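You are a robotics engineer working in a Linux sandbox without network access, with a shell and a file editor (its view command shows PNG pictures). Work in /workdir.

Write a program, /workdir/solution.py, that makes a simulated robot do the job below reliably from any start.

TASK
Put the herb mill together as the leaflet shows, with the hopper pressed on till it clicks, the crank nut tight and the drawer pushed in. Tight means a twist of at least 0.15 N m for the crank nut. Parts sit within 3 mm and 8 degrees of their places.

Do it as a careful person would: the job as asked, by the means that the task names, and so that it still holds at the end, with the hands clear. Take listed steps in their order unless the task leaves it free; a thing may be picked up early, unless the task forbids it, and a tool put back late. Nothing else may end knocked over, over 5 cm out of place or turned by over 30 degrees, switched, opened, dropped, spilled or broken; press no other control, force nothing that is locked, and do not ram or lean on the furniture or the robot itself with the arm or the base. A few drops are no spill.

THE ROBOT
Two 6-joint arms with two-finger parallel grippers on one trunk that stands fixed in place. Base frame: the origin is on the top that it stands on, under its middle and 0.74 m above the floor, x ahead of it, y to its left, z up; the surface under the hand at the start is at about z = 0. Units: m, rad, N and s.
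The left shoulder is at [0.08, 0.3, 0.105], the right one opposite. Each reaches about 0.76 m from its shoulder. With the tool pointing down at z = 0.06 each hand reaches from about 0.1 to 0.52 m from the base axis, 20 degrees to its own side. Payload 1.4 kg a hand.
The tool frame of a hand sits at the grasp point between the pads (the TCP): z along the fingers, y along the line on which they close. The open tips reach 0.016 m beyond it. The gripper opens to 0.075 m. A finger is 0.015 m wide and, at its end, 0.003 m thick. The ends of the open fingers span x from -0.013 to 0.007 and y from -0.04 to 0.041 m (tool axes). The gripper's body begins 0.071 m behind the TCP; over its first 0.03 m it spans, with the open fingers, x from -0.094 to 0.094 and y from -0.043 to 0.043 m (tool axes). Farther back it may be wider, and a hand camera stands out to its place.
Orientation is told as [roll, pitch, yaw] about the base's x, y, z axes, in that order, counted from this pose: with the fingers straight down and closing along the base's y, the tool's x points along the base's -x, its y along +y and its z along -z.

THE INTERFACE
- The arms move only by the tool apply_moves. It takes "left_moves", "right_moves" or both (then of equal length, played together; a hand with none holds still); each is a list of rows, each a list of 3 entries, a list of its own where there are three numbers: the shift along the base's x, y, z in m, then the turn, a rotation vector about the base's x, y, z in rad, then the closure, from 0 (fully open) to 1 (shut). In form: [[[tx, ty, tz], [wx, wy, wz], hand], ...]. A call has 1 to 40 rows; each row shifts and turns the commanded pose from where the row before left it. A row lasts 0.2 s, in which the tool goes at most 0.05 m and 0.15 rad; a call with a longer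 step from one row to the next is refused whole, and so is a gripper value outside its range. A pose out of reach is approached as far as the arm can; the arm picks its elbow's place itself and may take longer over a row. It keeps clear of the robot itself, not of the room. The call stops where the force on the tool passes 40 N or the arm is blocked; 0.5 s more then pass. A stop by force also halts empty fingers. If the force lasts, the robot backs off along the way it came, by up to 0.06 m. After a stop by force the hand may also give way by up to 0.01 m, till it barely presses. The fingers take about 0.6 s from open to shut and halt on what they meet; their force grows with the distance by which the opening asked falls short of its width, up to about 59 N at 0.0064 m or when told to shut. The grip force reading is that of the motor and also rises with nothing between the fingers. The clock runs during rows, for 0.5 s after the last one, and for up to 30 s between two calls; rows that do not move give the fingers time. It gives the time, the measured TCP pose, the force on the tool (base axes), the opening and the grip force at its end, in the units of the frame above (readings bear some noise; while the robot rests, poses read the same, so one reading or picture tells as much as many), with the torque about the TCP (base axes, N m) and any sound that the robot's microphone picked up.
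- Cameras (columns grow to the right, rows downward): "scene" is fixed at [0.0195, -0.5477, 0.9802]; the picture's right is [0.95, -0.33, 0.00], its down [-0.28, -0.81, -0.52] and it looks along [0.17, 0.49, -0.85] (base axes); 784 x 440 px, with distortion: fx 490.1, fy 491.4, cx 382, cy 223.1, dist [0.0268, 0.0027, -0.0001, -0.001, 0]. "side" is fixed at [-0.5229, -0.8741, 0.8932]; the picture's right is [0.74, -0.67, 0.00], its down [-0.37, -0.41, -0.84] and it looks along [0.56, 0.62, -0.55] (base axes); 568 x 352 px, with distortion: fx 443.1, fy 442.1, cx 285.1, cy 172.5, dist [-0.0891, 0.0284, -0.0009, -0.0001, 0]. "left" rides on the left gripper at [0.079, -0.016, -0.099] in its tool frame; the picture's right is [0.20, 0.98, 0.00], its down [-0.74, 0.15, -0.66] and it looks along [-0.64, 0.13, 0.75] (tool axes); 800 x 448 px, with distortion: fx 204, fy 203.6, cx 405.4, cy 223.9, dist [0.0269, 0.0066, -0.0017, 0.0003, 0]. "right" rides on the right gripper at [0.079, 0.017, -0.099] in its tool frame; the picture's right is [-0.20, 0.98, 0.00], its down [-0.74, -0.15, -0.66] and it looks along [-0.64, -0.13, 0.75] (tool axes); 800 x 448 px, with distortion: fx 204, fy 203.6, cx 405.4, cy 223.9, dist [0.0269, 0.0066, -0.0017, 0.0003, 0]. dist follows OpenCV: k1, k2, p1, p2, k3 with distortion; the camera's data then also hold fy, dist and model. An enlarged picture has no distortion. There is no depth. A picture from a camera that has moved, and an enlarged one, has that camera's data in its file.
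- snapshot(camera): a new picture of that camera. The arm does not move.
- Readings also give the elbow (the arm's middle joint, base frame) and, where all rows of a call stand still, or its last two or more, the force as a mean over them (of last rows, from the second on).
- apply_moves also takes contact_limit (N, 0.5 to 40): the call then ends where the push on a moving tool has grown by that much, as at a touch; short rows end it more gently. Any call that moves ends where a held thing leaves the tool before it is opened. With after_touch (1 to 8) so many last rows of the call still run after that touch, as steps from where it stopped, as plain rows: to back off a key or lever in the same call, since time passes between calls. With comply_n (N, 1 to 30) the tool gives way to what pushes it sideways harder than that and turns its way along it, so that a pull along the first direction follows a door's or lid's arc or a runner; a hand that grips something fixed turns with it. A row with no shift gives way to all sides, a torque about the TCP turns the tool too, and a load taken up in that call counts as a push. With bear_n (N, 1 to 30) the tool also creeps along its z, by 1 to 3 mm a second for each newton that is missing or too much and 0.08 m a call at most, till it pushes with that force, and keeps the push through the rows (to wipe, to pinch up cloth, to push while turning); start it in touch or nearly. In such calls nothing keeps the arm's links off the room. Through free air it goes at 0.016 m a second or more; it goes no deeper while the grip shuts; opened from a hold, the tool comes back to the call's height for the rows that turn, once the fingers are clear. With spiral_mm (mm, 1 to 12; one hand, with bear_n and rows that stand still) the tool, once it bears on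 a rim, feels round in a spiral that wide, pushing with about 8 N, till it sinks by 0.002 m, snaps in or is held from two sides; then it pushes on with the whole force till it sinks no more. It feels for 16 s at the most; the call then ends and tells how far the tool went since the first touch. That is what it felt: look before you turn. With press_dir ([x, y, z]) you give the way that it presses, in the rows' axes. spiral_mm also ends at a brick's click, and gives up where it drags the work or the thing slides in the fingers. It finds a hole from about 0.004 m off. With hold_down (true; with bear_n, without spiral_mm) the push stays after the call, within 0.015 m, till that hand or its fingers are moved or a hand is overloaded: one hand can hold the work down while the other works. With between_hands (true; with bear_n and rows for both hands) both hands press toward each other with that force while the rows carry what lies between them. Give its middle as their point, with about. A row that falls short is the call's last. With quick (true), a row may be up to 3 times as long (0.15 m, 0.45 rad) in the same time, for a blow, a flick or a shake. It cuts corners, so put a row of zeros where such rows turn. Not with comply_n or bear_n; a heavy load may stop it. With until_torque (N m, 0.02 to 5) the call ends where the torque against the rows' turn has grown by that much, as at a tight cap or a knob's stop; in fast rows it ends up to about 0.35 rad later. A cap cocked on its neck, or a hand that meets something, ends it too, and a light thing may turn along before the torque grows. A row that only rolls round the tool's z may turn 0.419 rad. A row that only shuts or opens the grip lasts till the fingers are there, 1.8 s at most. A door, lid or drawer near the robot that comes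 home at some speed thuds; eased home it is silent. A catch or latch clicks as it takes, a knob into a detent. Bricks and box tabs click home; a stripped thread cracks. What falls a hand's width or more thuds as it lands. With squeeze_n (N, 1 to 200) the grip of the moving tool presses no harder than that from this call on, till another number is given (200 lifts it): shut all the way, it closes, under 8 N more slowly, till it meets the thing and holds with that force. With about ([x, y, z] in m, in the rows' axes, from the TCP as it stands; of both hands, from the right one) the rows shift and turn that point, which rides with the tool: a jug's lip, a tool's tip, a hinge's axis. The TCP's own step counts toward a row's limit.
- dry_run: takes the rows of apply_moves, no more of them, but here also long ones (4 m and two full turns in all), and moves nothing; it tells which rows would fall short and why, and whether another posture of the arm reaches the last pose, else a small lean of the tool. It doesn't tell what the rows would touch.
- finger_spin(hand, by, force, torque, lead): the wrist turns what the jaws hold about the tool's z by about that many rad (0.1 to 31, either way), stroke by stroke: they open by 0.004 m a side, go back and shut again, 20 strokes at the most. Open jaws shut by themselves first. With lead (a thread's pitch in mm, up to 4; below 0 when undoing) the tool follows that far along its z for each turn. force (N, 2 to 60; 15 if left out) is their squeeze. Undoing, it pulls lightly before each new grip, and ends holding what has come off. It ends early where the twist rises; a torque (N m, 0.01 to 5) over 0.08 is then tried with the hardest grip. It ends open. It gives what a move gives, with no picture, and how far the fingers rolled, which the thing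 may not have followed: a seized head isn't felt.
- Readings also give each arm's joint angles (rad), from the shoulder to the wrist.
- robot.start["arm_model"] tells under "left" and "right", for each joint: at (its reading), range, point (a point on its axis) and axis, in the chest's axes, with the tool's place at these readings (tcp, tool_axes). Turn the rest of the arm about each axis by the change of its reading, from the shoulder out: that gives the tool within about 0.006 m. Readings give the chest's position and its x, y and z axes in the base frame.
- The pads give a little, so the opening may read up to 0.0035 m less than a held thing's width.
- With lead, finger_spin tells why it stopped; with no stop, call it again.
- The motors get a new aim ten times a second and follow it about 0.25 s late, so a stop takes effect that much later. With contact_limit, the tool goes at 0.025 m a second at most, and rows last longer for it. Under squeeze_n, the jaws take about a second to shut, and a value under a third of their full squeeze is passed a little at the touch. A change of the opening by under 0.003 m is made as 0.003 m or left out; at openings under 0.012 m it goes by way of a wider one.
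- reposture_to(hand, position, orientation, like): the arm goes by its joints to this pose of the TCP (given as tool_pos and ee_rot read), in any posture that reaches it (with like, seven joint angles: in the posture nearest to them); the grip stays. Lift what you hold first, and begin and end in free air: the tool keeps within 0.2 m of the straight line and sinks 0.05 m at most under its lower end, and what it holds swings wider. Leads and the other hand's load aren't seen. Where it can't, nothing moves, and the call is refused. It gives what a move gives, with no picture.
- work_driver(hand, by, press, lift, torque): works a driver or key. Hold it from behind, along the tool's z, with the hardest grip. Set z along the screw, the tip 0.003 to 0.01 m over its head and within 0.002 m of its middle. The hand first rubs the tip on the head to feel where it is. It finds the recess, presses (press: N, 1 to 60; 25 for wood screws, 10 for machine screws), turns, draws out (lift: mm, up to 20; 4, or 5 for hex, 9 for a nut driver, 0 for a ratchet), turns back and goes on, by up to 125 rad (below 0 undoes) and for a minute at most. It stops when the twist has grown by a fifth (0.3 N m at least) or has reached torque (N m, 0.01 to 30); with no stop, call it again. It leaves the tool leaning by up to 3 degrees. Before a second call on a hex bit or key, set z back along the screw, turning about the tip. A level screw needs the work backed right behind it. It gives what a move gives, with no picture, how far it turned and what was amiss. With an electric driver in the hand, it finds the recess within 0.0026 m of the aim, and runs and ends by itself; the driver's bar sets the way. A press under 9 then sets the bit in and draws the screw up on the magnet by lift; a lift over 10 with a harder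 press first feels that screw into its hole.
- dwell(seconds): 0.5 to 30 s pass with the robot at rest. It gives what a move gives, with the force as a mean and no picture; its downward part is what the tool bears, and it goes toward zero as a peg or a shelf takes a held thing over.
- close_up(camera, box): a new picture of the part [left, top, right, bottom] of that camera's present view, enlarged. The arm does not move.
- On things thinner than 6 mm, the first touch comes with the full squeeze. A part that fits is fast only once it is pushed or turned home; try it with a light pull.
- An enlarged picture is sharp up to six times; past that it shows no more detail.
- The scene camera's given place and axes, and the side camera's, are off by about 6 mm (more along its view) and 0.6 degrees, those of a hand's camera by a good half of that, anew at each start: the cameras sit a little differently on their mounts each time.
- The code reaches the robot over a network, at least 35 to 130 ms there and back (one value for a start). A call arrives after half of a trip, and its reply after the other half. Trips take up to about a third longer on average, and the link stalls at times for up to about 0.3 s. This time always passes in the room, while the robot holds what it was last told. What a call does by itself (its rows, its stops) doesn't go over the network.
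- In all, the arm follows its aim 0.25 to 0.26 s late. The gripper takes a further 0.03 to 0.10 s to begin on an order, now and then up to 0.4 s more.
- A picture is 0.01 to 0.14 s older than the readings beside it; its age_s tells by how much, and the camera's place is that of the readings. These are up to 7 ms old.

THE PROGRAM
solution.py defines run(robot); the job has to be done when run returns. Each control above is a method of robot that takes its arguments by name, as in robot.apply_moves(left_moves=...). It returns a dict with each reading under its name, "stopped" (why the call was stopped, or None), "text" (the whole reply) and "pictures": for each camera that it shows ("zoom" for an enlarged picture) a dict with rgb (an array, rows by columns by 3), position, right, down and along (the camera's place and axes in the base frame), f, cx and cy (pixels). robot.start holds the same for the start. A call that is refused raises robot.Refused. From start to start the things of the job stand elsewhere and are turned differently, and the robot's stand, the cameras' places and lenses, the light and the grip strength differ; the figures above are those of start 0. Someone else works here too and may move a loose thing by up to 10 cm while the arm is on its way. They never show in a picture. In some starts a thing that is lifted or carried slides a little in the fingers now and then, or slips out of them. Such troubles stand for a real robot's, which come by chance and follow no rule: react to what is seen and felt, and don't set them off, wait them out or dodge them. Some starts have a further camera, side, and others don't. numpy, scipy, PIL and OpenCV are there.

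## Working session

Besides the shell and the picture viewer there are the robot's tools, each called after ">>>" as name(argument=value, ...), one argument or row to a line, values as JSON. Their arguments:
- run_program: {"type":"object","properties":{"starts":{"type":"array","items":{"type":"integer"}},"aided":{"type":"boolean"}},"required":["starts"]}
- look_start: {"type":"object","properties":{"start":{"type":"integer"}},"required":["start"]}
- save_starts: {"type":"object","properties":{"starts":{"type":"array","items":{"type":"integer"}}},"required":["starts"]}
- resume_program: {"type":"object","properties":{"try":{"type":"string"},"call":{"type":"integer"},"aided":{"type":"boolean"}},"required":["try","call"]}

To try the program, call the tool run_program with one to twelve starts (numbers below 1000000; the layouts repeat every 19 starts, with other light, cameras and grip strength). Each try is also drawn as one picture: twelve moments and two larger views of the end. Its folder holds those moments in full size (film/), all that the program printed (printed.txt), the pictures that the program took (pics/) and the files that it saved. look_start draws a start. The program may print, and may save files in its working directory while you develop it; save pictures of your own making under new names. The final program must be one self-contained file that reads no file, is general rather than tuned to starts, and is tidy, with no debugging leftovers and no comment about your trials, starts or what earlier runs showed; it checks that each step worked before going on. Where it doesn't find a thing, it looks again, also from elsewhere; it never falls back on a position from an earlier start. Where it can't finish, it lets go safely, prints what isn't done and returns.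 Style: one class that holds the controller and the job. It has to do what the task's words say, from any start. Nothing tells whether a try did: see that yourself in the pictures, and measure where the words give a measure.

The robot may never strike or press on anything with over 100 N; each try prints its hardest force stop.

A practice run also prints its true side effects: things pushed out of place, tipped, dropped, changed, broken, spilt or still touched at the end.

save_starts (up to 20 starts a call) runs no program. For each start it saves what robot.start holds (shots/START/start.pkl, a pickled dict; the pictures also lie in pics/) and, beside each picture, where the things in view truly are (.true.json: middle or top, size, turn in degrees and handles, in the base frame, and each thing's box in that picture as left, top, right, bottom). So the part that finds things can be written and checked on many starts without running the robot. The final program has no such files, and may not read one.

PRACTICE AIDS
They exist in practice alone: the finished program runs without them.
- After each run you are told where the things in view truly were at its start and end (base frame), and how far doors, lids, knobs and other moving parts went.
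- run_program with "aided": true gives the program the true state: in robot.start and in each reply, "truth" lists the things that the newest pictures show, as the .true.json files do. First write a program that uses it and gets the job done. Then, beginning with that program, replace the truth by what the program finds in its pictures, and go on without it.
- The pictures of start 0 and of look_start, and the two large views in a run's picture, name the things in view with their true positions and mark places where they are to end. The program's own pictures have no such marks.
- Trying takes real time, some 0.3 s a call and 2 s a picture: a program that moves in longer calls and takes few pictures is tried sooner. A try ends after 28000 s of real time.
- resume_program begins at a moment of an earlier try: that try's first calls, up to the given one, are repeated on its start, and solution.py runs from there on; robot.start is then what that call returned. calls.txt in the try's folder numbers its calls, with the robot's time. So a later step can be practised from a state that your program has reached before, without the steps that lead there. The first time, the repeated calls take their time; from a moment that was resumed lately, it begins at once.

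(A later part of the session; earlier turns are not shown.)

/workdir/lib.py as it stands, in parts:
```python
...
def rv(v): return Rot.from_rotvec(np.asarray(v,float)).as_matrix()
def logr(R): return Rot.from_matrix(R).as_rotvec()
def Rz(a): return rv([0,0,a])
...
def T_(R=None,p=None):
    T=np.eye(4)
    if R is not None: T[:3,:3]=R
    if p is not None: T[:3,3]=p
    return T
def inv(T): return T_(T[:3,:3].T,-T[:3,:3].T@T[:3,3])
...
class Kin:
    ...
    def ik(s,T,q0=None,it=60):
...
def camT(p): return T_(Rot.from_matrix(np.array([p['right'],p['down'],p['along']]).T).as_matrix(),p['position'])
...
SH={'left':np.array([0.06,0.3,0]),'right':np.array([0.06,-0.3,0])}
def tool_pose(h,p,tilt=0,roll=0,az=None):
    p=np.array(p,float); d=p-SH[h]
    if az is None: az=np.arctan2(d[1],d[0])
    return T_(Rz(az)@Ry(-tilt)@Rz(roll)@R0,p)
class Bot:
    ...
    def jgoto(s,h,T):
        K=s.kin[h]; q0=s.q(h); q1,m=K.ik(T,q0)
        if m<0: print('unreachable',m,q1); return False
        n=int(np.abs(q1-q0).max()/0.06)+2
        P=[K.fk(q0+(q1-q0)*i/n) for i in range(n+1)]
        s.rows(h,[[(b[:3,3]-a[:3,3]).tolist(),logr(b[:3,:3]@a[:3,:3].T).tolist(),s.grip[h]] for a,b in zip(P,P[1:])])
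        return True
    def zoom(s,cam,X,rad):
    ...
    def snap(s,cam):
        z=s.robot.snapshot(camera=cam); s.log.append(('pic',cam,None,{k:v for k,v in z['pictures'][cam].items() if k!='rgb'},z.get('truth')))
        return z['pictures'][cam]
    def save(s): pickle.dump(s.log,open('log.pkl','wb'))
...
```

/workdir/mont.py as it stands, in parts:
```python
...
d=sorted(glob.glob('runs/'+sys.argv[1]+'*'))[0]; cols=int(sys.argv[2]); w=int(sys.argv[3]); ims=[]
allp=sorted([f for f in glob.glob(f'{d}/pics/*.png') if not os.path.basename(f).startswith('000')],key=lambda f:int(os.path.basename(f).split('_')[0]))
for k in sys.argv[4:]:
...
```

```bash
cd /workdir; cat > vis.py <<'EOF'
import numpy as np, cv2
from types import SimpleNamespace as Box
from lib import rv,logr,Rz,Ry,Rx,T_,inv,camT
def moved(T,P): return P@T[:3,:3].T+T[:3,3]
def solid(tris=None,pts=None,tans=None,cones=()):
    z=np.zeros((0,3))
    return Box(tris=np.zeros((0,3,3)) if tris is None else np.array(tris,float),pts=z if pts is None else np.array(pts,float),tans=z if tans is None else np.array(tans,float),cones=list(cones))
def join(*S):
    return solid(np.concatenate([s.tris for s in S]),np.concatenate([s.pts for s in S]),np.concatenate([s.tans for s in S]),sum([s.cones for s in S],[]))
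def placed(s,T):
    return solid(moved(T,s.tris),moved(T,s.pts),s.tans@T[:3,:3].T,[(moved(T,a),moved(T,b),r0,r1,n) for a,b,r0,r1,n in s.cones])
def wire(a,b,step):
    a,b=np.array(a,float),np.array(b,float); L=np.linalg.norm(b-a); n=max(1,int(round(L/step)))
    return solid(pts=a+np.outer((np.arange(n)+.5)/n,b-a),tans=np.tile((b-a)/L,(n,1)))
def block(lo,hi,step,edges=True):
    c=np.array([[(lo,hi)[i>>k&1][k] for k in range(3)] for i in range(8)],float)
    quads=[(0,1,3,2),(4,5,7,6),(0,1,5,4),(2,3,7,6),(0,2,6,4),(1,3,7,5)]
    S=solid([c[[q[0],q[i],q[i+1]]] for q in quads for i in (1,2)])
    return join(S,*[wire(c[i],c[i|1<<k],step) for i in range(8) for k in range(3) if not i>>k&1 and edges])
def lathe(prof,step,arc=None,soft=(),n=32):
    a0,a1=arc or (0,2*np.pi); n=int(np.ceil(n*(a1-a0)/2/np.pi))
    ring=lambda r,z,a:np.c_[r*np.cos(a),r*np.sin(a),np.full(len(a),z)]
    A=np.linspace(a0,a1,n+1); parts=[]
    for i,(r,z) in enumerate(prof):
        if r>0 and i not in soft and (i==0 or (r,z)!=prof[0]):
            m=max(10,int(r*(a1-a0)/step)); a=a0+(np.arange(m)+.5)/m*(a1-a0)
            parts.append(solid(pts=ring(r,z,a),tans=np.c_[-np.sin(a),np.cos(a),0*a]))
    for (r0,z0),(r1,z1) in zip(prof,prof[1:]):
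        p,q=ring(r0,z0,A),ring(r1,z1,A); t=[]
        if r0>0: t.append(np.stack([p[:-1],p[1:],q[1:]],1))
        if r1>0: t.append(np.stack([p[:-1],q[:-1],q[1:]],1))
        k=int(round(abs(z1-z0)/step))
        parts.append(solid(np.concatenate(t),cones=[(np.array([0,0,z0]),np.array([0,0,z1]),r0,r1,k)] if k and z1>z0 else []))
        if arc and np.hypot(r1-r0,z1-z0)>step: parts+=[wire(p[j],q[j],step) for j in (0,-1)]
    return join(*parts)
def outline(s,eye):
    P,D=[s.pts],[s.tans]
    for a,b,r0,r1,n in s.cones:
        h=np.linalg.norm(b-a); z=(b-a)/h; e=eye-a; ez=e@z; x=e-ez*z; d=np.linalg.norm(x)+1e-9; x=x/d
        c=(r0+(r1-r0)*ez/h)/d
        if abs(c)>=.98: continue
        for sg in (1,-1):
            u=c*x+sg*np.sqrt(1-c*c)*np.cross(z,x); p,q=a+r0*u,b+r1*u
            P.append(p+np.outer((np.arange(n)+.5)/n,q-p)); D.append(np.tile((q-p)/np.linalg.norm(q-p),(n,1)))
    return np.concatenate(P),np.concatenate(D)
def unhidden(P,eye,tris,slack=.0012):
    if not len(tris) or not len(P): return np.ones(len(P),bool)
    a,b,c=((tris[:,i]-eye).astype(np.float32) for i in range(3)); d=(P-eye).astype(np.float32)
    ab,bc,ca=np.cross(a,b),np.cross(b,c),np.cross(c,a); det=(ab*c).sum(1); sg=np.sign(det)[:,None]
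    u,v,w=d@(ab*sg).T,d@(bc*sg).T,d@(ca*sg).T
    reach=(1-slack/np.linalg.norm(d,axis=1))[:,None]
    return ~((u>=0)&(v>=0)&(w>=0)&((u+v+w)*reach>np.abs(det)+1e-14)).any(1)
def view(p,T=None):
    rgb=np.asarray(p['rgb'])
    v=Box(rgb=rgb,T=camT(p) if T is None else T,f=np.array([p['f'],p.get('fy',p['f'])]),c=np.array([p['cx'],p['cy']]),dist=p.get('dist'),size=np.array(rgb.shape[1::-1]),layers={})
    v.img=np.sqrt(rgb.astype(np.float32)+4)*16
    return v
def lens(v,Y):
    xy=Y[...,:2]/np.maximum(Y[...,2:],1e-3)
    if v.dist is not None:
        k1,k2,p1,p2,k3=v.dist; x,y=xy[...,0],xy[...,1]; r2=x*x+y*y; q=np.minimum(r2,6); d=1+q*(k1+q*(k2+q*k3))
        xy=np.stack([x*d+2*p1*x*y+p2*(r2+2*x*x),y*d+p1*(r2+2*y*y)+2*p2*x*y],-1)
    return xy*v.f+v.c
def pixels(v,X): return lens(v,(X-v.T[:3,3])@v.T[:3,:3])
def inside(v,uv,m=2): return ((uv>m)&(uv<v.size-1-m)).all(-1)
def sample(img,uv):
    uv=uv.astype(np.float32); return cv2.remap(img,uv[...,0],uv[...,1],cv2.INTER_LINEAR,borderMode=cv2.BORDER_REPLICATE)
def blurred(v,s):
    if s not in v.layers: v.layers[s]=cv2.GaussianBlur(v.img,(0,0),s)
    return v.layers[s]
def seen_edges(v,s,T,hide=None,most=500):
    """Visible edge points and tangents of a shape, in its own frame."""
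    eye=moved(inv(T),v.T[:3,3]); P,D=outline(s,eye); X=moved(T,P)
    ok=inside(v,pixels(v,X),4)&((X-v.T[:3,3])@v.T[:3,2]>.02)
    ray=(P-eye)/np.linalg.norm(P-eye,axis=1)[:,None]
    ok&=np.abs((ray*D).sum(1))<.97
    P,D,X=P[ok],D[ok],X[ok]
    if len(P)>2*most: k=np.linspace(0,len(P)-1,2*most).astype(int); P,D,X=P[k],D[k],X[k]
    ok=unhidden(P,eye,s.tris)
    if hide is not None: ok[ok]=unhidden(X[ok],v.T[:3,3],hide)
    return P[ok],D[ok]
def normals(v,X,D):
    uv=pixels(v,X); t=pixels(v,X+1e-4*D)-uv; t/=np.linalg.norm(t,axis=-1,keepdims=True)+1e-12
    return uv,t,t[...,::-1]*[1,-1]
def find_edges(v,uv,t,n,reach):
    """Offset along each normal to the likeliest picture edge within reach pixels, and its strength."""
    step=max(.5,reach/8); s=np.arange(-18,19)*step
    img=blurred(v,.7 if step<1 else 1.2 if step<2.5 else 2.5)
    line=uv[:,None]+s[:,None]*n[:,None]
    w=max(1.5,min(step*1.5,4))
    prof=sum(sample(img,line+k*w*t[:,None]) for k in (-1,0,1))/3
    k=2 if step<.8 else 1
    g=np.linalg.norm(prof[:,2*k:]-prof[:,:-2*k],axis=2); s=s[k:-k]
    peak=(g[:,1:-1]>=g[:,:-2])&(g[:,1:-1]>g[:,2:])
    q=g[:,1:-1]**2; q=q/(q+10**2)*(1+.25*g[:,1:-1]/(g.max(1,keepdims=True)+1e-6))/1.25
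    j=(q*peak*np.exp(-.5*(s[1:-1]/reach)**2)).argmax(1); i=np.arange(len(j))
    a,b,c=g[i,j],g[i,j+1],g[i,j+2]
    return s[j+1]+step*np.clip(.5*(a-c)/np.minimum(a-2*b+c,-1e-6),-.5,.5),q[i,j]*peak[i,j]
def nudged(T,x,about):
    R=rv(x[3:]); return T_(R@T[:3,:3],R@(T[:3,3]-about)+about+x[:3])
def draw(v,items,name=None,scale=1,hide=None):
    im=cv2.resize(v.rgb[...,::-1].copy(),None,fx=scale,fy=scale,interpolation=cv2.INTER_CUBIC)
    for s,T in items:
        P,D=seen_edges(v,s,T,hide,most=3000)
        for u in (pixels(v,moved(T,P))+.5)*scale-.5: cv2.circle(im,tuple(int(round(a*16)) for a in u),14,(255,255,0),-1,cv2.LINE_AA,4)
    if name: cv2.imwrite(name,im)
    return im
EOF
cat > off.py <<'EOF'
from vis import *
from lib import *
import json,glob,os
def load(f):
    p=json.load(open(f[:-4]+'.json')); p['rgb']=cv2.imread(f)[...,::-1].copy(); return p
def runpics(run):
    d=sorted(glob.glob('/workdir/runs/'+run+'*'))[0]
    return sorted([f for f in glob.glob(f'{d}/pics/*.png') if not os.path.basename(f).startswith('000')],key=lambda f:int(os.path.basename(f).split('_')[0]))
def grid(ims,cols,name='v/a.png',w=None):
    if w: ims=[cv2.resize(i,(w,int(w*.56)),interpolation=cv2.INTER_AREA) for i in ims]
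    ims=list(ims)
    while len(ims)%cols: ims.append(ims[0]*0)
    cv2.imwrite(name,np.vstack([np.hstack(ims[i:i+cols]) for i in range(0,len(ims),cols)]))
def pnp(v,X,uv):
    K=np.array([[v.f[0],0,v.c[0]],[0,v.f[1],v.c[1]],[0,0,1]]); Ti=inv(v.T)
    ok,r,t=cv2.solvePnP(np.array(X,float),np.array(uv,float),K,v.dist if v.dist is None else np.array(v.dist),logr(Ti[:3,:3]).reshape(3,1).copy(),Ti[:3,3].reshape(3,1).copy(),True)
    return inv(T_(rv(r.ravel()),t.ravel()))
def fitdims(make,dims,free,views,poses,reaches=(12,8,5,3,2,2,1.5,1.5),prior=(.01,.1),sd=.003,hide=None):
    """Joint fit of dimensions and one pose for each view."""
    dims=dict(dims); d0=dict(dims); poses=list(poses); n=len(free)
    for reach in np.repeat(reaches,2):
        s=make(dims); alt=[make({**dims,k:dims[k]+1e-6}) for k in free]
        N=n+6*len(views); H=np.zeros((N,N)); g=np.zeros(N); st=[]
        for i,(v,T) in enumerate(zip(views,poses)):
            eye=moved(inv(T),v.T[:3,3]); P,D=outline(s,eye); X=moved(T,P)
            ok=inside(v,pixels(v,X),4); ok[ok]=unhidden(P[ok],eye,s.tris)
            if hide: ok[ok]=unhidden(X[ok],v.T[:3,3],hide[i])
            X=X[ok]; uv,t,nn=normals(v,X,D[ok]@T[:3,:3].T); e,q=find_edges(v,uv,t,nn,reach)
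            Jm=np.zeros((len(X),N))
            for k,a in enumerate(alt):
                P2=outline(a,eye)[0]
                if len(P2)==len(P): Jm[:,k]=((pixels(v,moved(T,P2[ok]))-uv)*nn).sum(1)/1e-6
            for k in range(6): Jm[:,n+6*i+k]=((pixels(v,moved(nudged(T,np.eye(6)[k]*1e-6,T[:3,3]),P[ok]))-uv)*nn).sum(1)/1e-6
            w=q/(1+(e/reach*1.5)**2)/reach**2
            H+=Jm.T@(Jm*w[:,None]); g+=Jm.T@(w*e); st.append('%.2f'%np.mean(q*np.exp(-.5*(e/1.5)**2)))
        W=np.r_[np.full(n,sd**-2),np.tile([prior[0]**-2]*3+[prior[1]**-2]*3,len(views))]
        g[:n]+=np.array([d0[k]-dims[k] for k in free])/sd**2
        x=np.linalg.solve(H+np.diag(W),g)
        for k,a in zip(free,x): dims[k]+=a
        poses=[nudged(T,x[n+6*i:n+6*i+6],T[:3,3]) for i,T in enumerate(poses)]
    print('match',st); print({k:round(float(dims[k])*1000,2) for k in free})
    return dims,poses
def shift_search(v,s,T,rng=120,step=3):
    P,D=seen_edges(v,s,T,most=150); uv,t,n=normals(v,moved(T,P),D@T[:3,:3].T)
    im=blurred(v,2.5); gx=cv2.Sobel(im,-1,1,0)/8*5; gy=cv2.Sobel(im,-1,0,1)/8*5
    o=np.stack(np.meshgrid(*[np.arange(-rng,rng+1,step)]*2),-1).reshape(-1,2)
    U=o[:,None]+uv; g=((sample(gx,U)*n[:,:1]+sample(gy,U)*n[:,1:])**2).sum(2); sc=(g/(g+200)*inside(v,U)).mean(1); b=o[sc.argmax()]
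    c=moved(inv(v.T),moved(T,P).mean(0)); c2=np.r_[c[:2]+b/v.f*c[2],c[2]]
    ax=np.cross(c,c2)/np.linalg.norm(c)/np.linalg.norm(c2)
    return v.T@T_(rv(ax))@inv(v.T)@T
EOF
cat > m_base.py <<'EOF'
from off import *
F=runpics('004'); F3=runpics('002')
def make(d):
    st=.002; W,D,H=d['W'],d['D'],d['H']
    a=np.arcsin(d['slot']/.027)
    collar=[(d['ro'],H),(d['ro'],d['top']-.001),(d['ro']-.001,d['top']),(d['ri']+d['ch'],d['top']),(d['ri'],d['top']-d['ch']),(d['ri'],H),(d['ro'],H)]
    parts=[block([-.075,-.075,0],[.075,.075,d['pl']],st),block([-W,-d['Df'],d['roof']],[W,D,H],st),
      block([-W,-d['Df'],d['pl']],[-d['wi'],D,d['roof']],st),block([d['wi'],-d['Df'],d['pl']],[W,D,d['roof']],st),block([-d['wi'],D-.006,d['pl']],[d['wi'],D,d['roof']],st,False),
      lathe(collar,st/2,(a,np.pi-a)),lathe(collar,st/2,(np.pi+a,2*np.pi-a)),
      lathe([(d['rh'],H+.0001),(d['rh'],H)],st/2,soft=(1,))]
    return join(*parts)
dims=dict(W=.05,D=.05,Df=.05,H=.06,slot=.004,ro=.03,ri=.024,top=.07,ch=.0012,pl=.008,roof=.048,wi=.036,rh=.018)
V=[view(load(F[k-1])) for k in (11,12,13,21)]+[view(load(F3[7]))]
T=[T_(Rz(np.radians(-60)),[.356,-.025,0])]*4+[T_(Rz(np.radians(2)),[.388,.204,0])]
s=make(dims); ims=[draw(v,[(s,t)]) for v,t in zip(V,T)]
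T=[shift_search(v,s,t) for v,t in zip(V,T)]
grid(ims[:1]+[draw(v,[(s,t)]) for v,t in zip(V,T)],2,w=700)
EOF
python3 m_base.py
```

```text
(no output)
```

View /workdir/v/a.png

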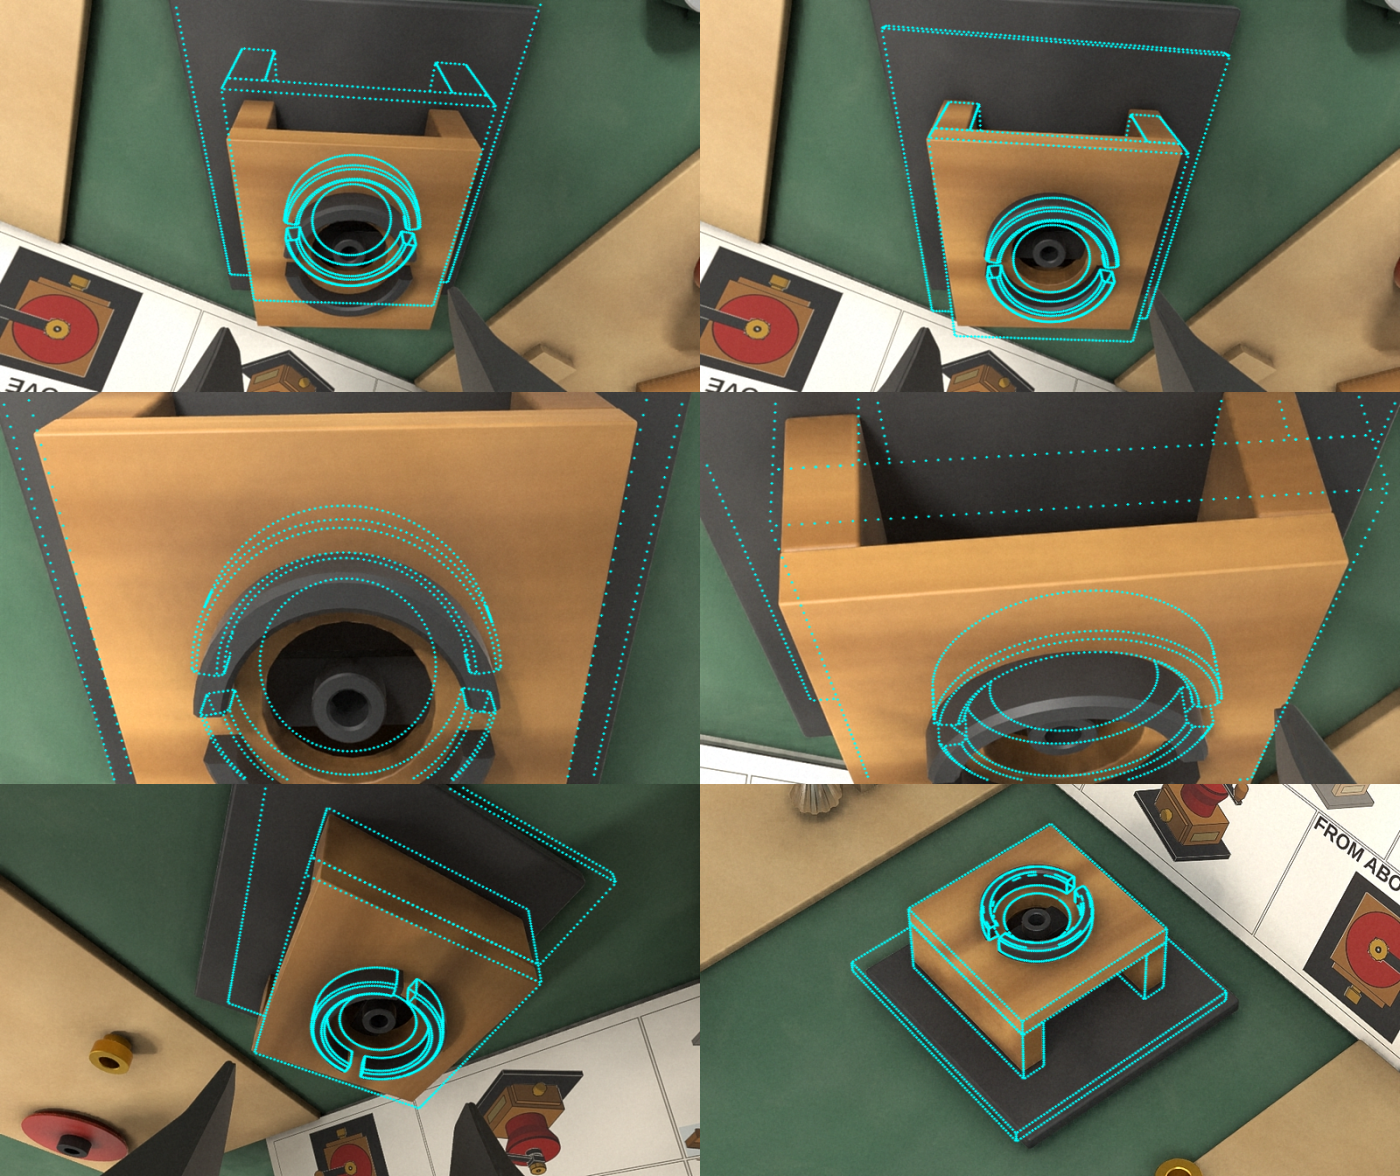

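```bash
cd /workdir; cat > m_base.py <<'EOF'
from off import *
F=runpics('004'); F3=runpics('002')
def make(d):
    st=.002; W,D,H=d['W'],d['D'],d['H']
    a=np.arcsin(d['slot']/.027)
    collar=[(d['ro'],H),(d['ro'],d['top']-d['co']),(d['ro']-d['co'],d['top']),(d['ri']+d['ch'],d['top']),(d['ri'],d['top']-d['ch']),(d['ri'],H),(d['ro'],H)]
    parts=[block([-.075,-.075-d['off'],0],[.075,.075-d['off'],d['pl']],st),block([-W,-d['Df'],d['roof']],[W,D,H],st,False),
      block([-W,-d['Df'],d['pl']],[-d['wi'],D,d['roof']],st,False),block([d['wi'],-d['Df'],d['pl']],[W,D,d['roof']],st,False),block([-d['wi'],D-.006,d['pl']],[d['wi'],D,d['roof']],st,False),
      lathe(collar,st/2,(a,np.pi-a)),lathe(collar,st/2,(np.pi+a,2*np.pi-a)),
      lathe([(d['rh'],H+.0001),(d['rh'],H)],st/2,soft=(1,)),lathe([(d['rb'],d['zb']),(d['rp'],d['zb'])],st/2)]
    f=-d['Df'];pl=d['pl'];wi=d['wi'];rf=d['roof']
    for poly in ([(-W,f,H),(W,f,H),(W,D,H),(-W,D,H),(-W,f,H),(-W,f,pl),(-wi,f,pl),(-wi,f,rf),(wi,f,rf),(wi,f,pl),(W,f,pl),(W,f,H)],[(W,f,pl),(W,D,pl),(W,D,H)],[(W,D,pl),(-W,D,pl),(-W,D,H)],[(-W,D,pl),(-W,f,pl)],[(wi,f,pl),(wi,0,pl)],[(-wi,f,pl),(-wi,0,pl)]):
        parts+=[wire(a,b,st) for a,b in zip(poly,poly[1:])]
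    s=join(*parts)
    return s
dims=dict(W=.05,D=.048,Df=.048,H=.06,slot=.004,ro=.03,ri=.024,top=.07,ch=.0012,co=.001,pl=.008,roof=.05,wi=.036,rh=.018,off=.015,rb=.008,rp=.004,zb=.055)
V=[view(load(F[k-1])) for k in (11,12,13,21)]+[view(load(F3[7]))]
T=[T_(Rz(np.radians(-60)),[.356,-.025,0])@T_(p=[0,.015,0])]*4+[T_(Rz(np.radians(2)),[.388,.204,0])@T_(p=[0,.015,0])]
T0=list(T)
s=make(dims)
k=800/700
def man(i,X,uv): T[i]=V[i].T@inv(pnp(view(load(F[(11,12,13,21)[i]-1]),inv(T0[i])@V[i].T),X,np.array(uv)*k))
man(0,[(-.05,-.048,.06),(.05,-.048,.06),(.05,.048,.06),(-.05,.048,.06),(.075,-.09,.008),(-.05,-.048,.008),(.05,-.048,.008)],[(227,139),(481,151),(430,329),(258,325),(537,13),(243,100),(459,110)])
man(1,[(-.05,-.048,.06),(.05,-.048,.06),(-.0295,-.004,.07),(.0295,-.004,.07),(0,0,.055),(0,-.03,.06)],[(35,43),(636,31),(194,324),(499,318),(349,315),(346,160)])
man(2,[(-.05,-.048,.06),(.05,-.048,.06),(-.05,-.048,.008),(-.036,-.048,.008),(.036,-.048,.05),(-.036,-.048,.05),(0,0,.055)],[(80,213),(648,170),(85,28),(160,23),(556,126),(160,154),(363,345)])
man(3,[(.05,-.048,.06),(.05,.048,.06),(-.05,.048,.06),(-.05,-.048,.06),(.075,.06,.008),(-.075,-.09,.008),(.05,-.048,.008)],[(312,104),(537,204),(413,317),(253,264),(585,101),(197,213),(331,31)])
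T[4]=shift_search(V[4],s,T[4])
dims,T=fitdims(make,dims,list(dims),V,T)
s=make(dims)
for v,t,t0 in zip(V,T,T0):
    C=t0@inv(t)@v.T; print('cam true-read',(C[:3,3]-v.T[:3,3])*1000,np.degrees(logr(C[:3,:3]@v.T[:3,:3].T)))
grid([draw(v,[(s,t)]) for v,t in zip(V,T)][1:],2,w=700)
EOF
python3 m_base.py
```

```text
Traceback (most recent call last):
  File "/workdir/m_base.py", line 28, in <module>
    dims,T=fitdims(make,dims,list(dims),V,T)
           ~~~~~~~^^^^^^^^^^^^^^^^^^^^^^^^^^
  File "/workdir/off.py", line 28, in fitdims
    X=X[ok]; uv,t,nn=normals(v,X,D[ok]@T[:3,:3].T); e,q=find_edges(v,uv,t,nn,reach)
                                                        ~~~~~~~~~~^^^^^^^^^^^^^^^^^
  File "/workdir/vis.py", line 91, in find_edges
    prof=sum(sample(img,line+k*w*t[:,None]) for k in (-1,0,1))/3
         ~~~^^^^^^^^^^^^^^^^^^^^^^^^^^^^^^^^^^^^^^^^^^^^^^^^^^
  File "/workdir/vis.py", line 91, in <genexpr>
    prof=sum(sample(img,line+k*w*t[:,None]) for k in (-1,0,1))/3
             ~~~~~~^^^^^^^^^^^^^^^^^^^^^^^^
  File "/workdir/vis.py", line 67, in sample
    uv=uv.astype(np.float32); return cv2.remap(img,uv[...,0],uv[...,1],cv2.INTER_LINEAR,borderMode=cv2.BORDER_REPLICATE)
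                                     ~~~~~~~~~^^^^^^^^^^^^^^^^^^^^^^^^^^^^^^^^^^^^^^^^^^^^^^^^^^^^^^^^^^^^^^^^^^^^^^^^^^
cv2.error: OpenCV(4.12.0) /io/opencv/modules/imgproc/src/imgwarp.cpp:1703: error: (-215:Assertion failed) !_map1.empty() in function 'remap'
```

View /workdir/v/a.png

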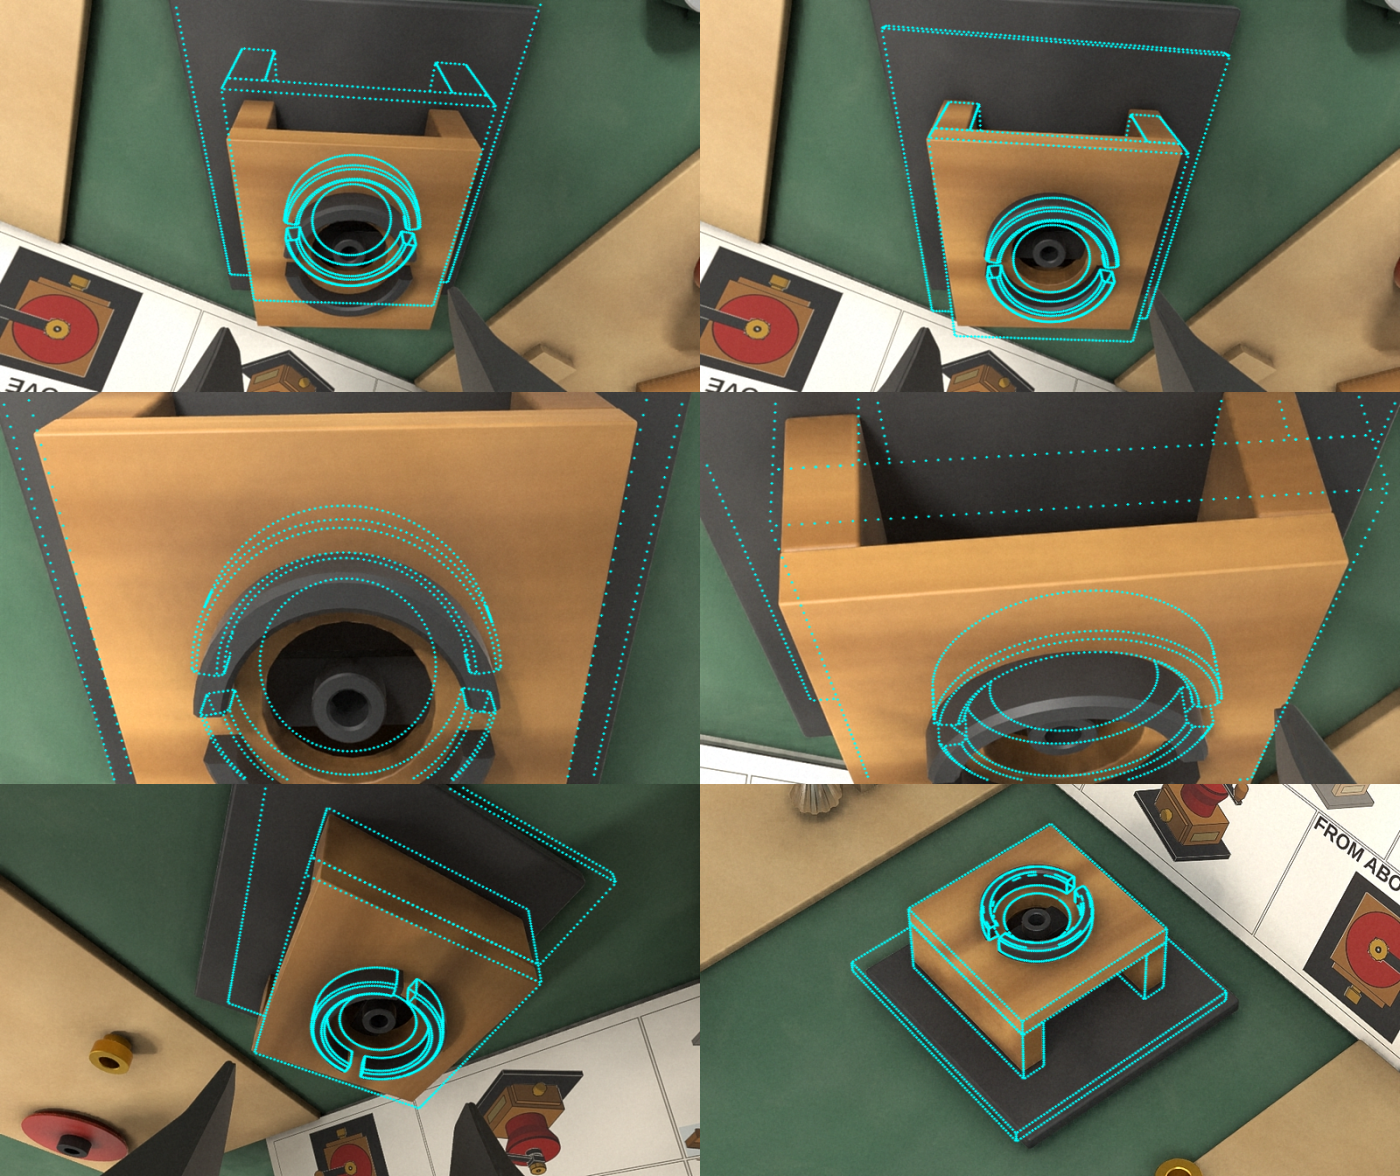

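```bash
cd /workdir; sed -i 's/^import json,glob,os/import json,glob,os\nif os.path.exists("\/workdir\/v\/a.png"): os.remove("\/workdir\/v\/a.png")/' off.py; sed -i 's/^dims,T=fitdims/for v,t in zip(V,T): print(t[:3,3],np.degrees(logr(t[:3,:3])),v.size)\ndims,T=fitdims/' m_base.py; python3 m_base.py 2>&1 | head -8
```

```text
[ 0.3487 -0.0302  0.0761] [ 76.3185 132.6229  49.7261] [800 448]
[ 0.3186 -0.0492  0.1355] [ 73.4924 128.6815  56.5842] [800 448]
[ 0.3027 -0.0479  0.1069] [ 62.9959 105.1662  73.7424] [800 448]
[ 0.3525 -0.0061  0.0398] [ 61.1975 104.8869   0.2596] [800 448]
[ 0.387   0.2133 -0.0038] [-0.3062  0.0899  1.9109] [784 443]
Traceback (most recent call last):
  File "/workdir/m_base.py", line 29, in <module>
    dims,T=fitdims(make,dims,list(dims),V,T)
```

```bash
cd /workdir; sed -i 's/,X,np.array(uv)\*k))/,np.array(X)*[-1,1,1],np.array(uv)*k))/; /^for v,t in zip(V,T): print/d' m_base.py; python3 m_base.py
```

```text
match ['0.80', '0.46', '0.74', '0.77', '0.79']
{'W': 50.43, 'D': 50.18, 'Df': 50.36, 'H': 58.02, 'slot': 4.7, 'ro': 31.25, 'ri': 24.56, 'top': 68.89, 'ch': -0.09, 'co': 0.02, 'pl': 11.8, 'roof': 46.27, 'wi': 36.32, 'rh': 18.54, 'off': 13.2, 'rb': 8.0, 'rp': 4.0, 'zb': 55.0}
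cam true-read [ 1.4661  3.5158 -0.6066] [-1.0294  1.2411 -0.8053]
cam true-read [9.8144 8.8873 4.288 ] [-3.2157  4.6016 -1.0055]
cam true-read [ 1.0313  3.3691 -0.5048] [-1.1656  1.9407 -1.0009]
cam true-read [-5.7099 -4.0701 -2.5193] [ 0.3005 -1.129   1.4052]
cam true-read [-0.3289  1.5836 11.2714] [-0.1813  0.1111  0.1706]
```

View /workdir/v/a.png

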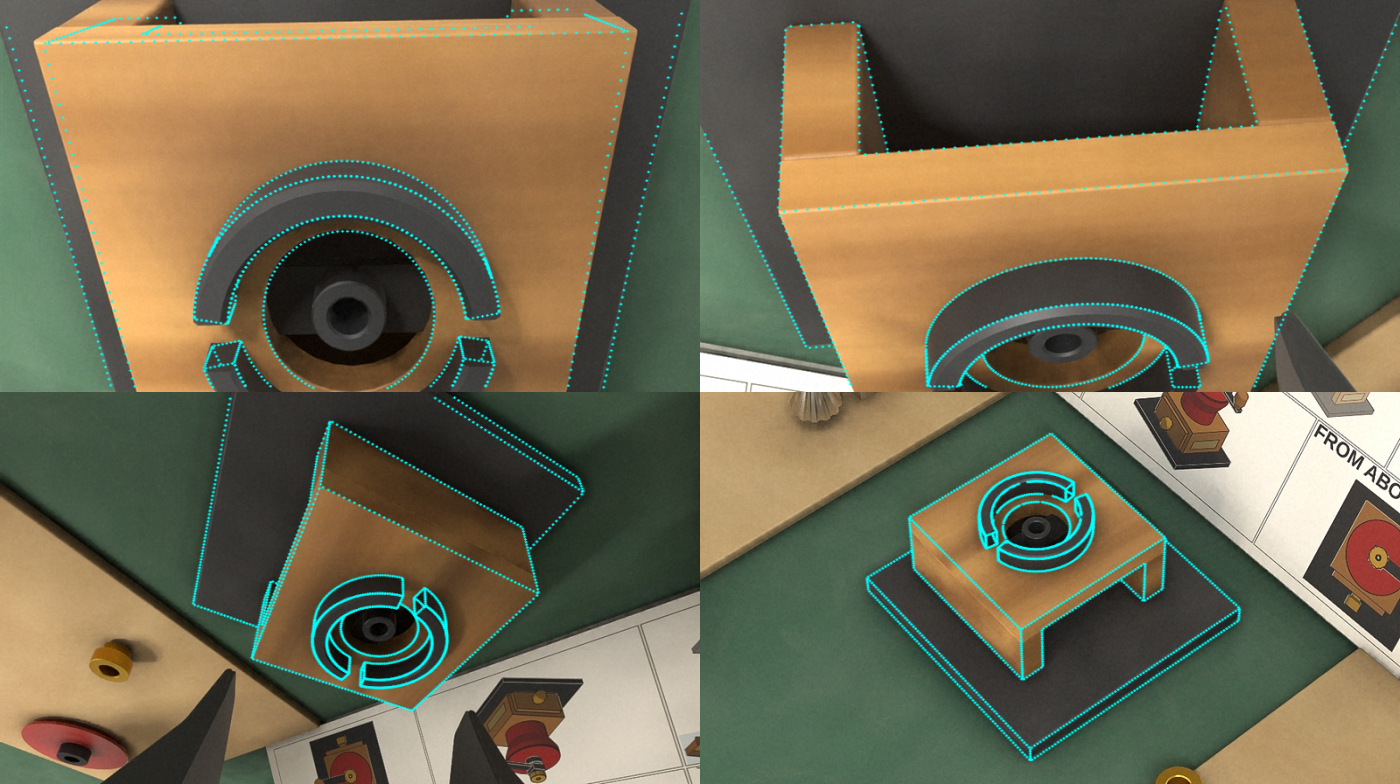

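```bash
cd /workdir; cat > solution.py <<'EOF'
import sys,os,json; sys.path.insert(0,'/workdir')
from lib import *
def run(robot):
    b=Bot(robot); t0=time.time(); print('clock',t0)
    k=int(os.getcwd().split('start')[-1])
    tr={t['name']:t for t in json.load(open(f'/workdir/shots/{k}/pics/000_scene.true.json'))['things']}
    rng=np.random.default_rng(k)
    cy=tr['mill base']['centre'][1]
    for h,sg in (('right',-1),('left',1)):
        b.jgoto(h,tool_pose(h,[0.3,sg*0.3,0.2],0.4))
        n=0
        while n<16:
            p=[rng.uniform(.22,.44),cy+sg*rng.uniform(-.03,.35),rng.uniform(.16,.27)]
            tilt=rng.uniform(0,.9)
            if p[2]<.16+max(0,tilt-.5)*.12: continue
            d=np.array(p)-SH[h]
            T=tool_pose(h,p,tilt,rng.uniform(-1.2,1.2),np.arctan2(d[1],d[0])+rng.uniform(-.8,.8))
            if b.kin[h].ik(T)[1]<.12: continue
            b.jgoto(h,T); b.snap(h); n+=1
        b.jgoto(h,tool_pose(h,[0.12,sg*0.52,0.22],0.4))
    for name,t in tr.items():
        if name.split()[0] in('mill','ring','burr','bearing','hopper','crank'):
            b.zoom('scene',t['centre'],max(t['size'])*.6); print(name)
    b.save(); print(time.time()-t0)
EOF
```

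```text
(no output)
```

>>> run_program(
  starts=[0,8,10],
)

```text
start 0: the program ran to its end; ended at 144 s after 77 calls; force stops 0; side effects: none; picture: runs/005_start0/film.png
truly, at the start (base frame, m): mill base middle [0.356, -0.025, 0.035], turned -60.0 degrees; ring burr middle [0.2, 0.041, 0.012], turned -126.0 degrees; burr spindle middle [0.13, 0.167, 0.056], turned 5.0 degrees; bearing bush middle [0.327, -0.212, 0.018], turned -63.0 degrees; hopper lid middle [0.378, -0.376, 0.019], turned 75.0 degrees; mill crank middle [0.145, -0.132, 0.017], turned 58.0 degrees; mill drawer middle [0.37, 0.364, 0.027], turned 150.0 degrees; mill hopper middle [0.253, 0.221, 0.038], turned -71.0 degrees; crank nut middle [0.293, -0.415, 0.015], turned -161.0 degrees; parts board middle [0.316, 0.277, 0.009], turned -90.0 degrees; parts board middle [0.318, -0.303, 0.004], turned -90.0 degrees; leaflet middle [0.578, -0.012, 0.133], turned -90.0 degrees
truly, at the end (base frame, m): mill base middle [0.356, -0.025, 0.035], turned -60.0 degrees; ring burr middle [0.2, 0.041, 0.012], turned -126.0 degrees; burr spindle middle [0.13, 0.167, 0.056], turned 5.0 degrees; bearing bush middle [0.327, -0.212, 0.018], turned -63.0 degrees; hopper lid middle [0.378, -0.376, 0.019], turned 75.0 degrees; mill crank middle [0.145, -0.132, 0.017], turned 58.0 degrees; mill drawer middle [0.37, 0.364, 0.027], turned 150.0 degrees; mill hopper middle [0.253, 0.221, 0.038], turned -71.0 degrees; crank nut middle [0.293, -0.415, 0.015], turned -161.0 degrees; parts board middle [0.318, -0.303, 0.004], turned -90.0 degrees; tea towel middle [0.279, -0.804, 0.028], its own corners [[0.287, -0.705, 0.009], [0.387, -0.748, 0.005], [0.343, -0.804, 0.035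], [0.163, -0.796, 0.005]], 17% lying open; washing tub middle [0.296, -0.785, 0.03], turned -90.0 degrees; parts board middle [0.316, 0.277, 0.009], turned -90.0 degrees
clock 1798257259.7175689
mill base
ring burr
burr spindle
bearing bush
hopper lid
mill crank
mill drawer
mill hopper
crank nut
153.9846158027649

start 8: the program ran to its end; ended at 165 s after 78 calls; force stops 0; side effects: none; picture: runs/005_start8/film.png
truly, at the start (base frame, m): mill base middle [0.319, 0.085, 0.035], turned 127.0 degrees; ring burr middle [0.2, 0.302, 0.02], turned 7.0 degrees; burr spindle middle [0.469, -0.035, 0.056], turned 99.0 degrees; bearing bush middle [0.209, -0.306, 0.018], turned -117.0 degrees; hopper lid middle [0.248, -0.134, 0.019], turned -179.0 degrees; mill crank middle [0.256, -0.365, 0.025], turned 24.0 degrees; mill drawer middle [0.202, 0.458, 0.027], turned -44.0 degrees; mill hopper middle [0.418, 0.411, 0.038], turned 178.0 degrees; crank nut middle [0.364, -0.304, 0.015], turned 162.0 degrees; parts board middle [0.346, 0.358, 0.009], turned -90.0 degrees; parts board middle [0.346, -0.222, 0.004], turned -90.0 degrees; leaflet middle [0.607, 0.068, 0.133], turned -90.0 degrees; washing tub middle [0.296, -0.685, 0.03], turned -90.0 degrees; tea towel middle [0.279, -0.704, 0.028], its own corners [[0.287, -0.605, 0.009], [0.387, -0.648, 0.005], [0.343, -0.704, 0.035], [0.163, -0.696, 0.005]], 17% lying open
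truly, at the end (base frame, m): mill base middle [0.319, 0.085, 0.035], turned 127.0 degrees; ring burr middle [0.2, 0.302, 0.02], turned 7.0 degrees; burr spindle middle [0.469, -0.035, 0.056], turned 99.0 degrees; bearing bush middle [0.209, -0.306, 0.018], turned -117.0 degrees; hopper lid middle [0.248, -0.134, 0.019], turned -179.0 degrees; mill crank middle [0.256, -0.365, 0.025], turned 24.0 degrees; mill drawer middle [0.202, 0.458, 0.027], turned -44.0 degrees; mill hopper middle [0.418, 0.411, 0.038], turned 178.0 degrees; crank nut middle [0.364, -0.304, 0.015], turned 162.0 degrees; tea towel middle [0.279, -0.704, 0.028], its own corners [[0.287, -0.605, 0.009], [0.387, -0.648, 0.005], [0.343, -0.704, 0.035], [0.163, -0.696, 0.005]], 17% lying open; washing tub middle [0.296, -0.685, 0.03], turned -90.0 degrees; parts board middle [0.346, 0.358, 0.009], turned -90.0 degrees; parts board middle [0.346, -0.222, 0.004], turned -90.0 degrees
clock 1798257260.0774736
mill base
ring burr
burr spindle
bearing bush
hopper lid
mill crank
mill drawer
mill hopper
crank nut
169.7040183544159

start 10: the program ran to its end; ended at 150 s after 77 calls; force stops 1, the hardest at 40 N; side effects: none; picture: runs/005_start10/film.png
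truly, at the start (base frame, m): mill base middle [0.31, -0.113, 0.035], turned -165.0 degrees; ring burr middle [0.345, 0.063, 0.02], turned -71.0 degrees; burr spindle middle [0.616, 0.122, 0.01], turned 127.0 degrees; bearing bush middle [0.4, -0.526, 0.018], turned -90.0 degrees; hopper lid middle [0.433, -0.289, 0.019], turned 138.0 degrees; mill crank middle [0.239, -0.392, 0.025], turned 12.0 degrees; mill drawer middle [0.244, 0.265, 0.027], turned -54.0 degrees; mill hopper middle [0.525, 0.264, 0.038], turned -168.0 degrees; crank nut middle [0.325, -0.278, 0.015], turned -38.0 degrees; parts board middle [0.376, 0.162, 0.009], turned -91.0 degrees; parts board middle [0.364, -0.418, 0.004], turned -91.0 degrees; leaflet middle [0.631, -0.133, 0.133], turned -91.0 degrees
truly, at the end (base frame, m): mill base middle [0.31, -0.113, 0.035], turned -165.0 degrees; ring burr middle [0.345, 0.063, 0.02], turned -71.0 degrees; burr spindle middle [0.616, 0.122, 0.01], turned 127.0 degrees; bearing bush middle [0.4, -0.526, 0.018], turned -90.0 degrees; hopper lid middle [0.433, -0.289, 0.019], turned 138.0 degrees; mill crank middle [0.239, -0.392, 0.025], turned 12.0 degrees; mill drawer middle [0.244, 0.265, 0.027], turned -54.0 degrees; mill hopper middle [0.525, 0.264, 0.038], turned -168.0 degrees; crank nut middle [0.325, -0.278, 0.015], turned -38.0 degrees; parts board middle [0.376, 0.162, 0.009], turned -91.0 degrees; parts board middle [0.364, -0.418, 0.004], turned -91.0 degrees; washing tub middle [0.296, -0.885, 0.03], turned -90.0 degrees; tea towel middle [0.279, -0.904, 0.028], its own corners [[0.287, -0.805, 0.009], [0.387, -0.848, 0.005], [0.343, -0.904, 0.035], [0.163, -0.896, 0.005]], 17% lying open
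clock 1798257261.0813835
STOP stopped in row 31 (left hand): the force on the tool passed its limit at 40 N (the readings are from after the stop); the commanded pose is now the measured one
mill base
ring burr
burr spindle
bearing bush
hopper lid
mill crank
mill drawer
mill hopper
crank nut
155.48101234436035
```

```bash
cd /workdir; ls runs; for d in runs/00[567]*; do head -1 $d/printed.txt; tail -1 $d/printed.txt; grep -i stop $d/printed.txt; done
```

```text
002_start3
003_start0
004_start0
005_start0
005_start10
005_start8
clock 1798257259.7175689
153.9846158027649
clock 1798257261.0813835
155.48101234436035
STOP stopped in row 31 (left hand): the force on the tool passed its limit at 40 N (the readings are from after the stop); the commanded pose is now the measured one
clock 1798257260.0774736
169.7040183544159
```

```bash
cd /workdir; cat > room.py <<'EOF'
from off import *
def ground(v,uv,z=0):
    uv=np.atleast_2d(np.array(uv,float)); K=np.array([[v.f[0],0,v.c[0]],[0,v.f[1],v.c[1]],[0,0,1]])
    xy=cv2.undistortPoints(uv[:,None],K,None if v.dist is None else np.array(v.dist))[:,0]
    d=np.c_[xy,np.ones(len(xy))]@v.T[:3,:3].T; o=v.T[:3,3]; return o+d*((z-o[2])/d[:,2:])
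if __name__=='__main__':
    ims=[]
    for k in (0,10,13,1,8,17):
        v=view(load(f'shots/{k}/pics/000_scene.png'))
        xs=np.arange(.9,-.25,-.0025); ys=np.arange(1.0,-1.0,-.0025)
        X=np.stack(np.broadcast_arrays(xs[:,None],ys[None],0.),-1)
        uv=pixels(v,X); im=sample(v.rgb,uv)[...,::-1].copy(); im[~inside(v,uv)]=0
        for y in np.arange(-.8,.81,.2): c=int((1-y)/.0025); cv2.line(im,(c,0),(c,460),(0,255,255),1); cv2.putText(im,'%.1f'%y,(c,12),0,.4,(0,255,255))
        for x in np.arange(0,.81,.2): c=int((.9-x)/.0025); cv2.line(im,(0,c),(800,c),(0,255,255),1); cv2.putText(im,'%.1f'%x,(0,c),0,.4,(0,255,255))
        ims.append(im)
    grid(ims,2)
EOF
python3 room.py; ls runs/005_start10/film
```

```text
00_0s.png
01_13s.png
02_26s.png
03_40s.png
04_56s.png
05_68s.png
06_76s.png
07_90s.png
08_101s.png
09_118s.png
10_139s.png
11_150s.png
```

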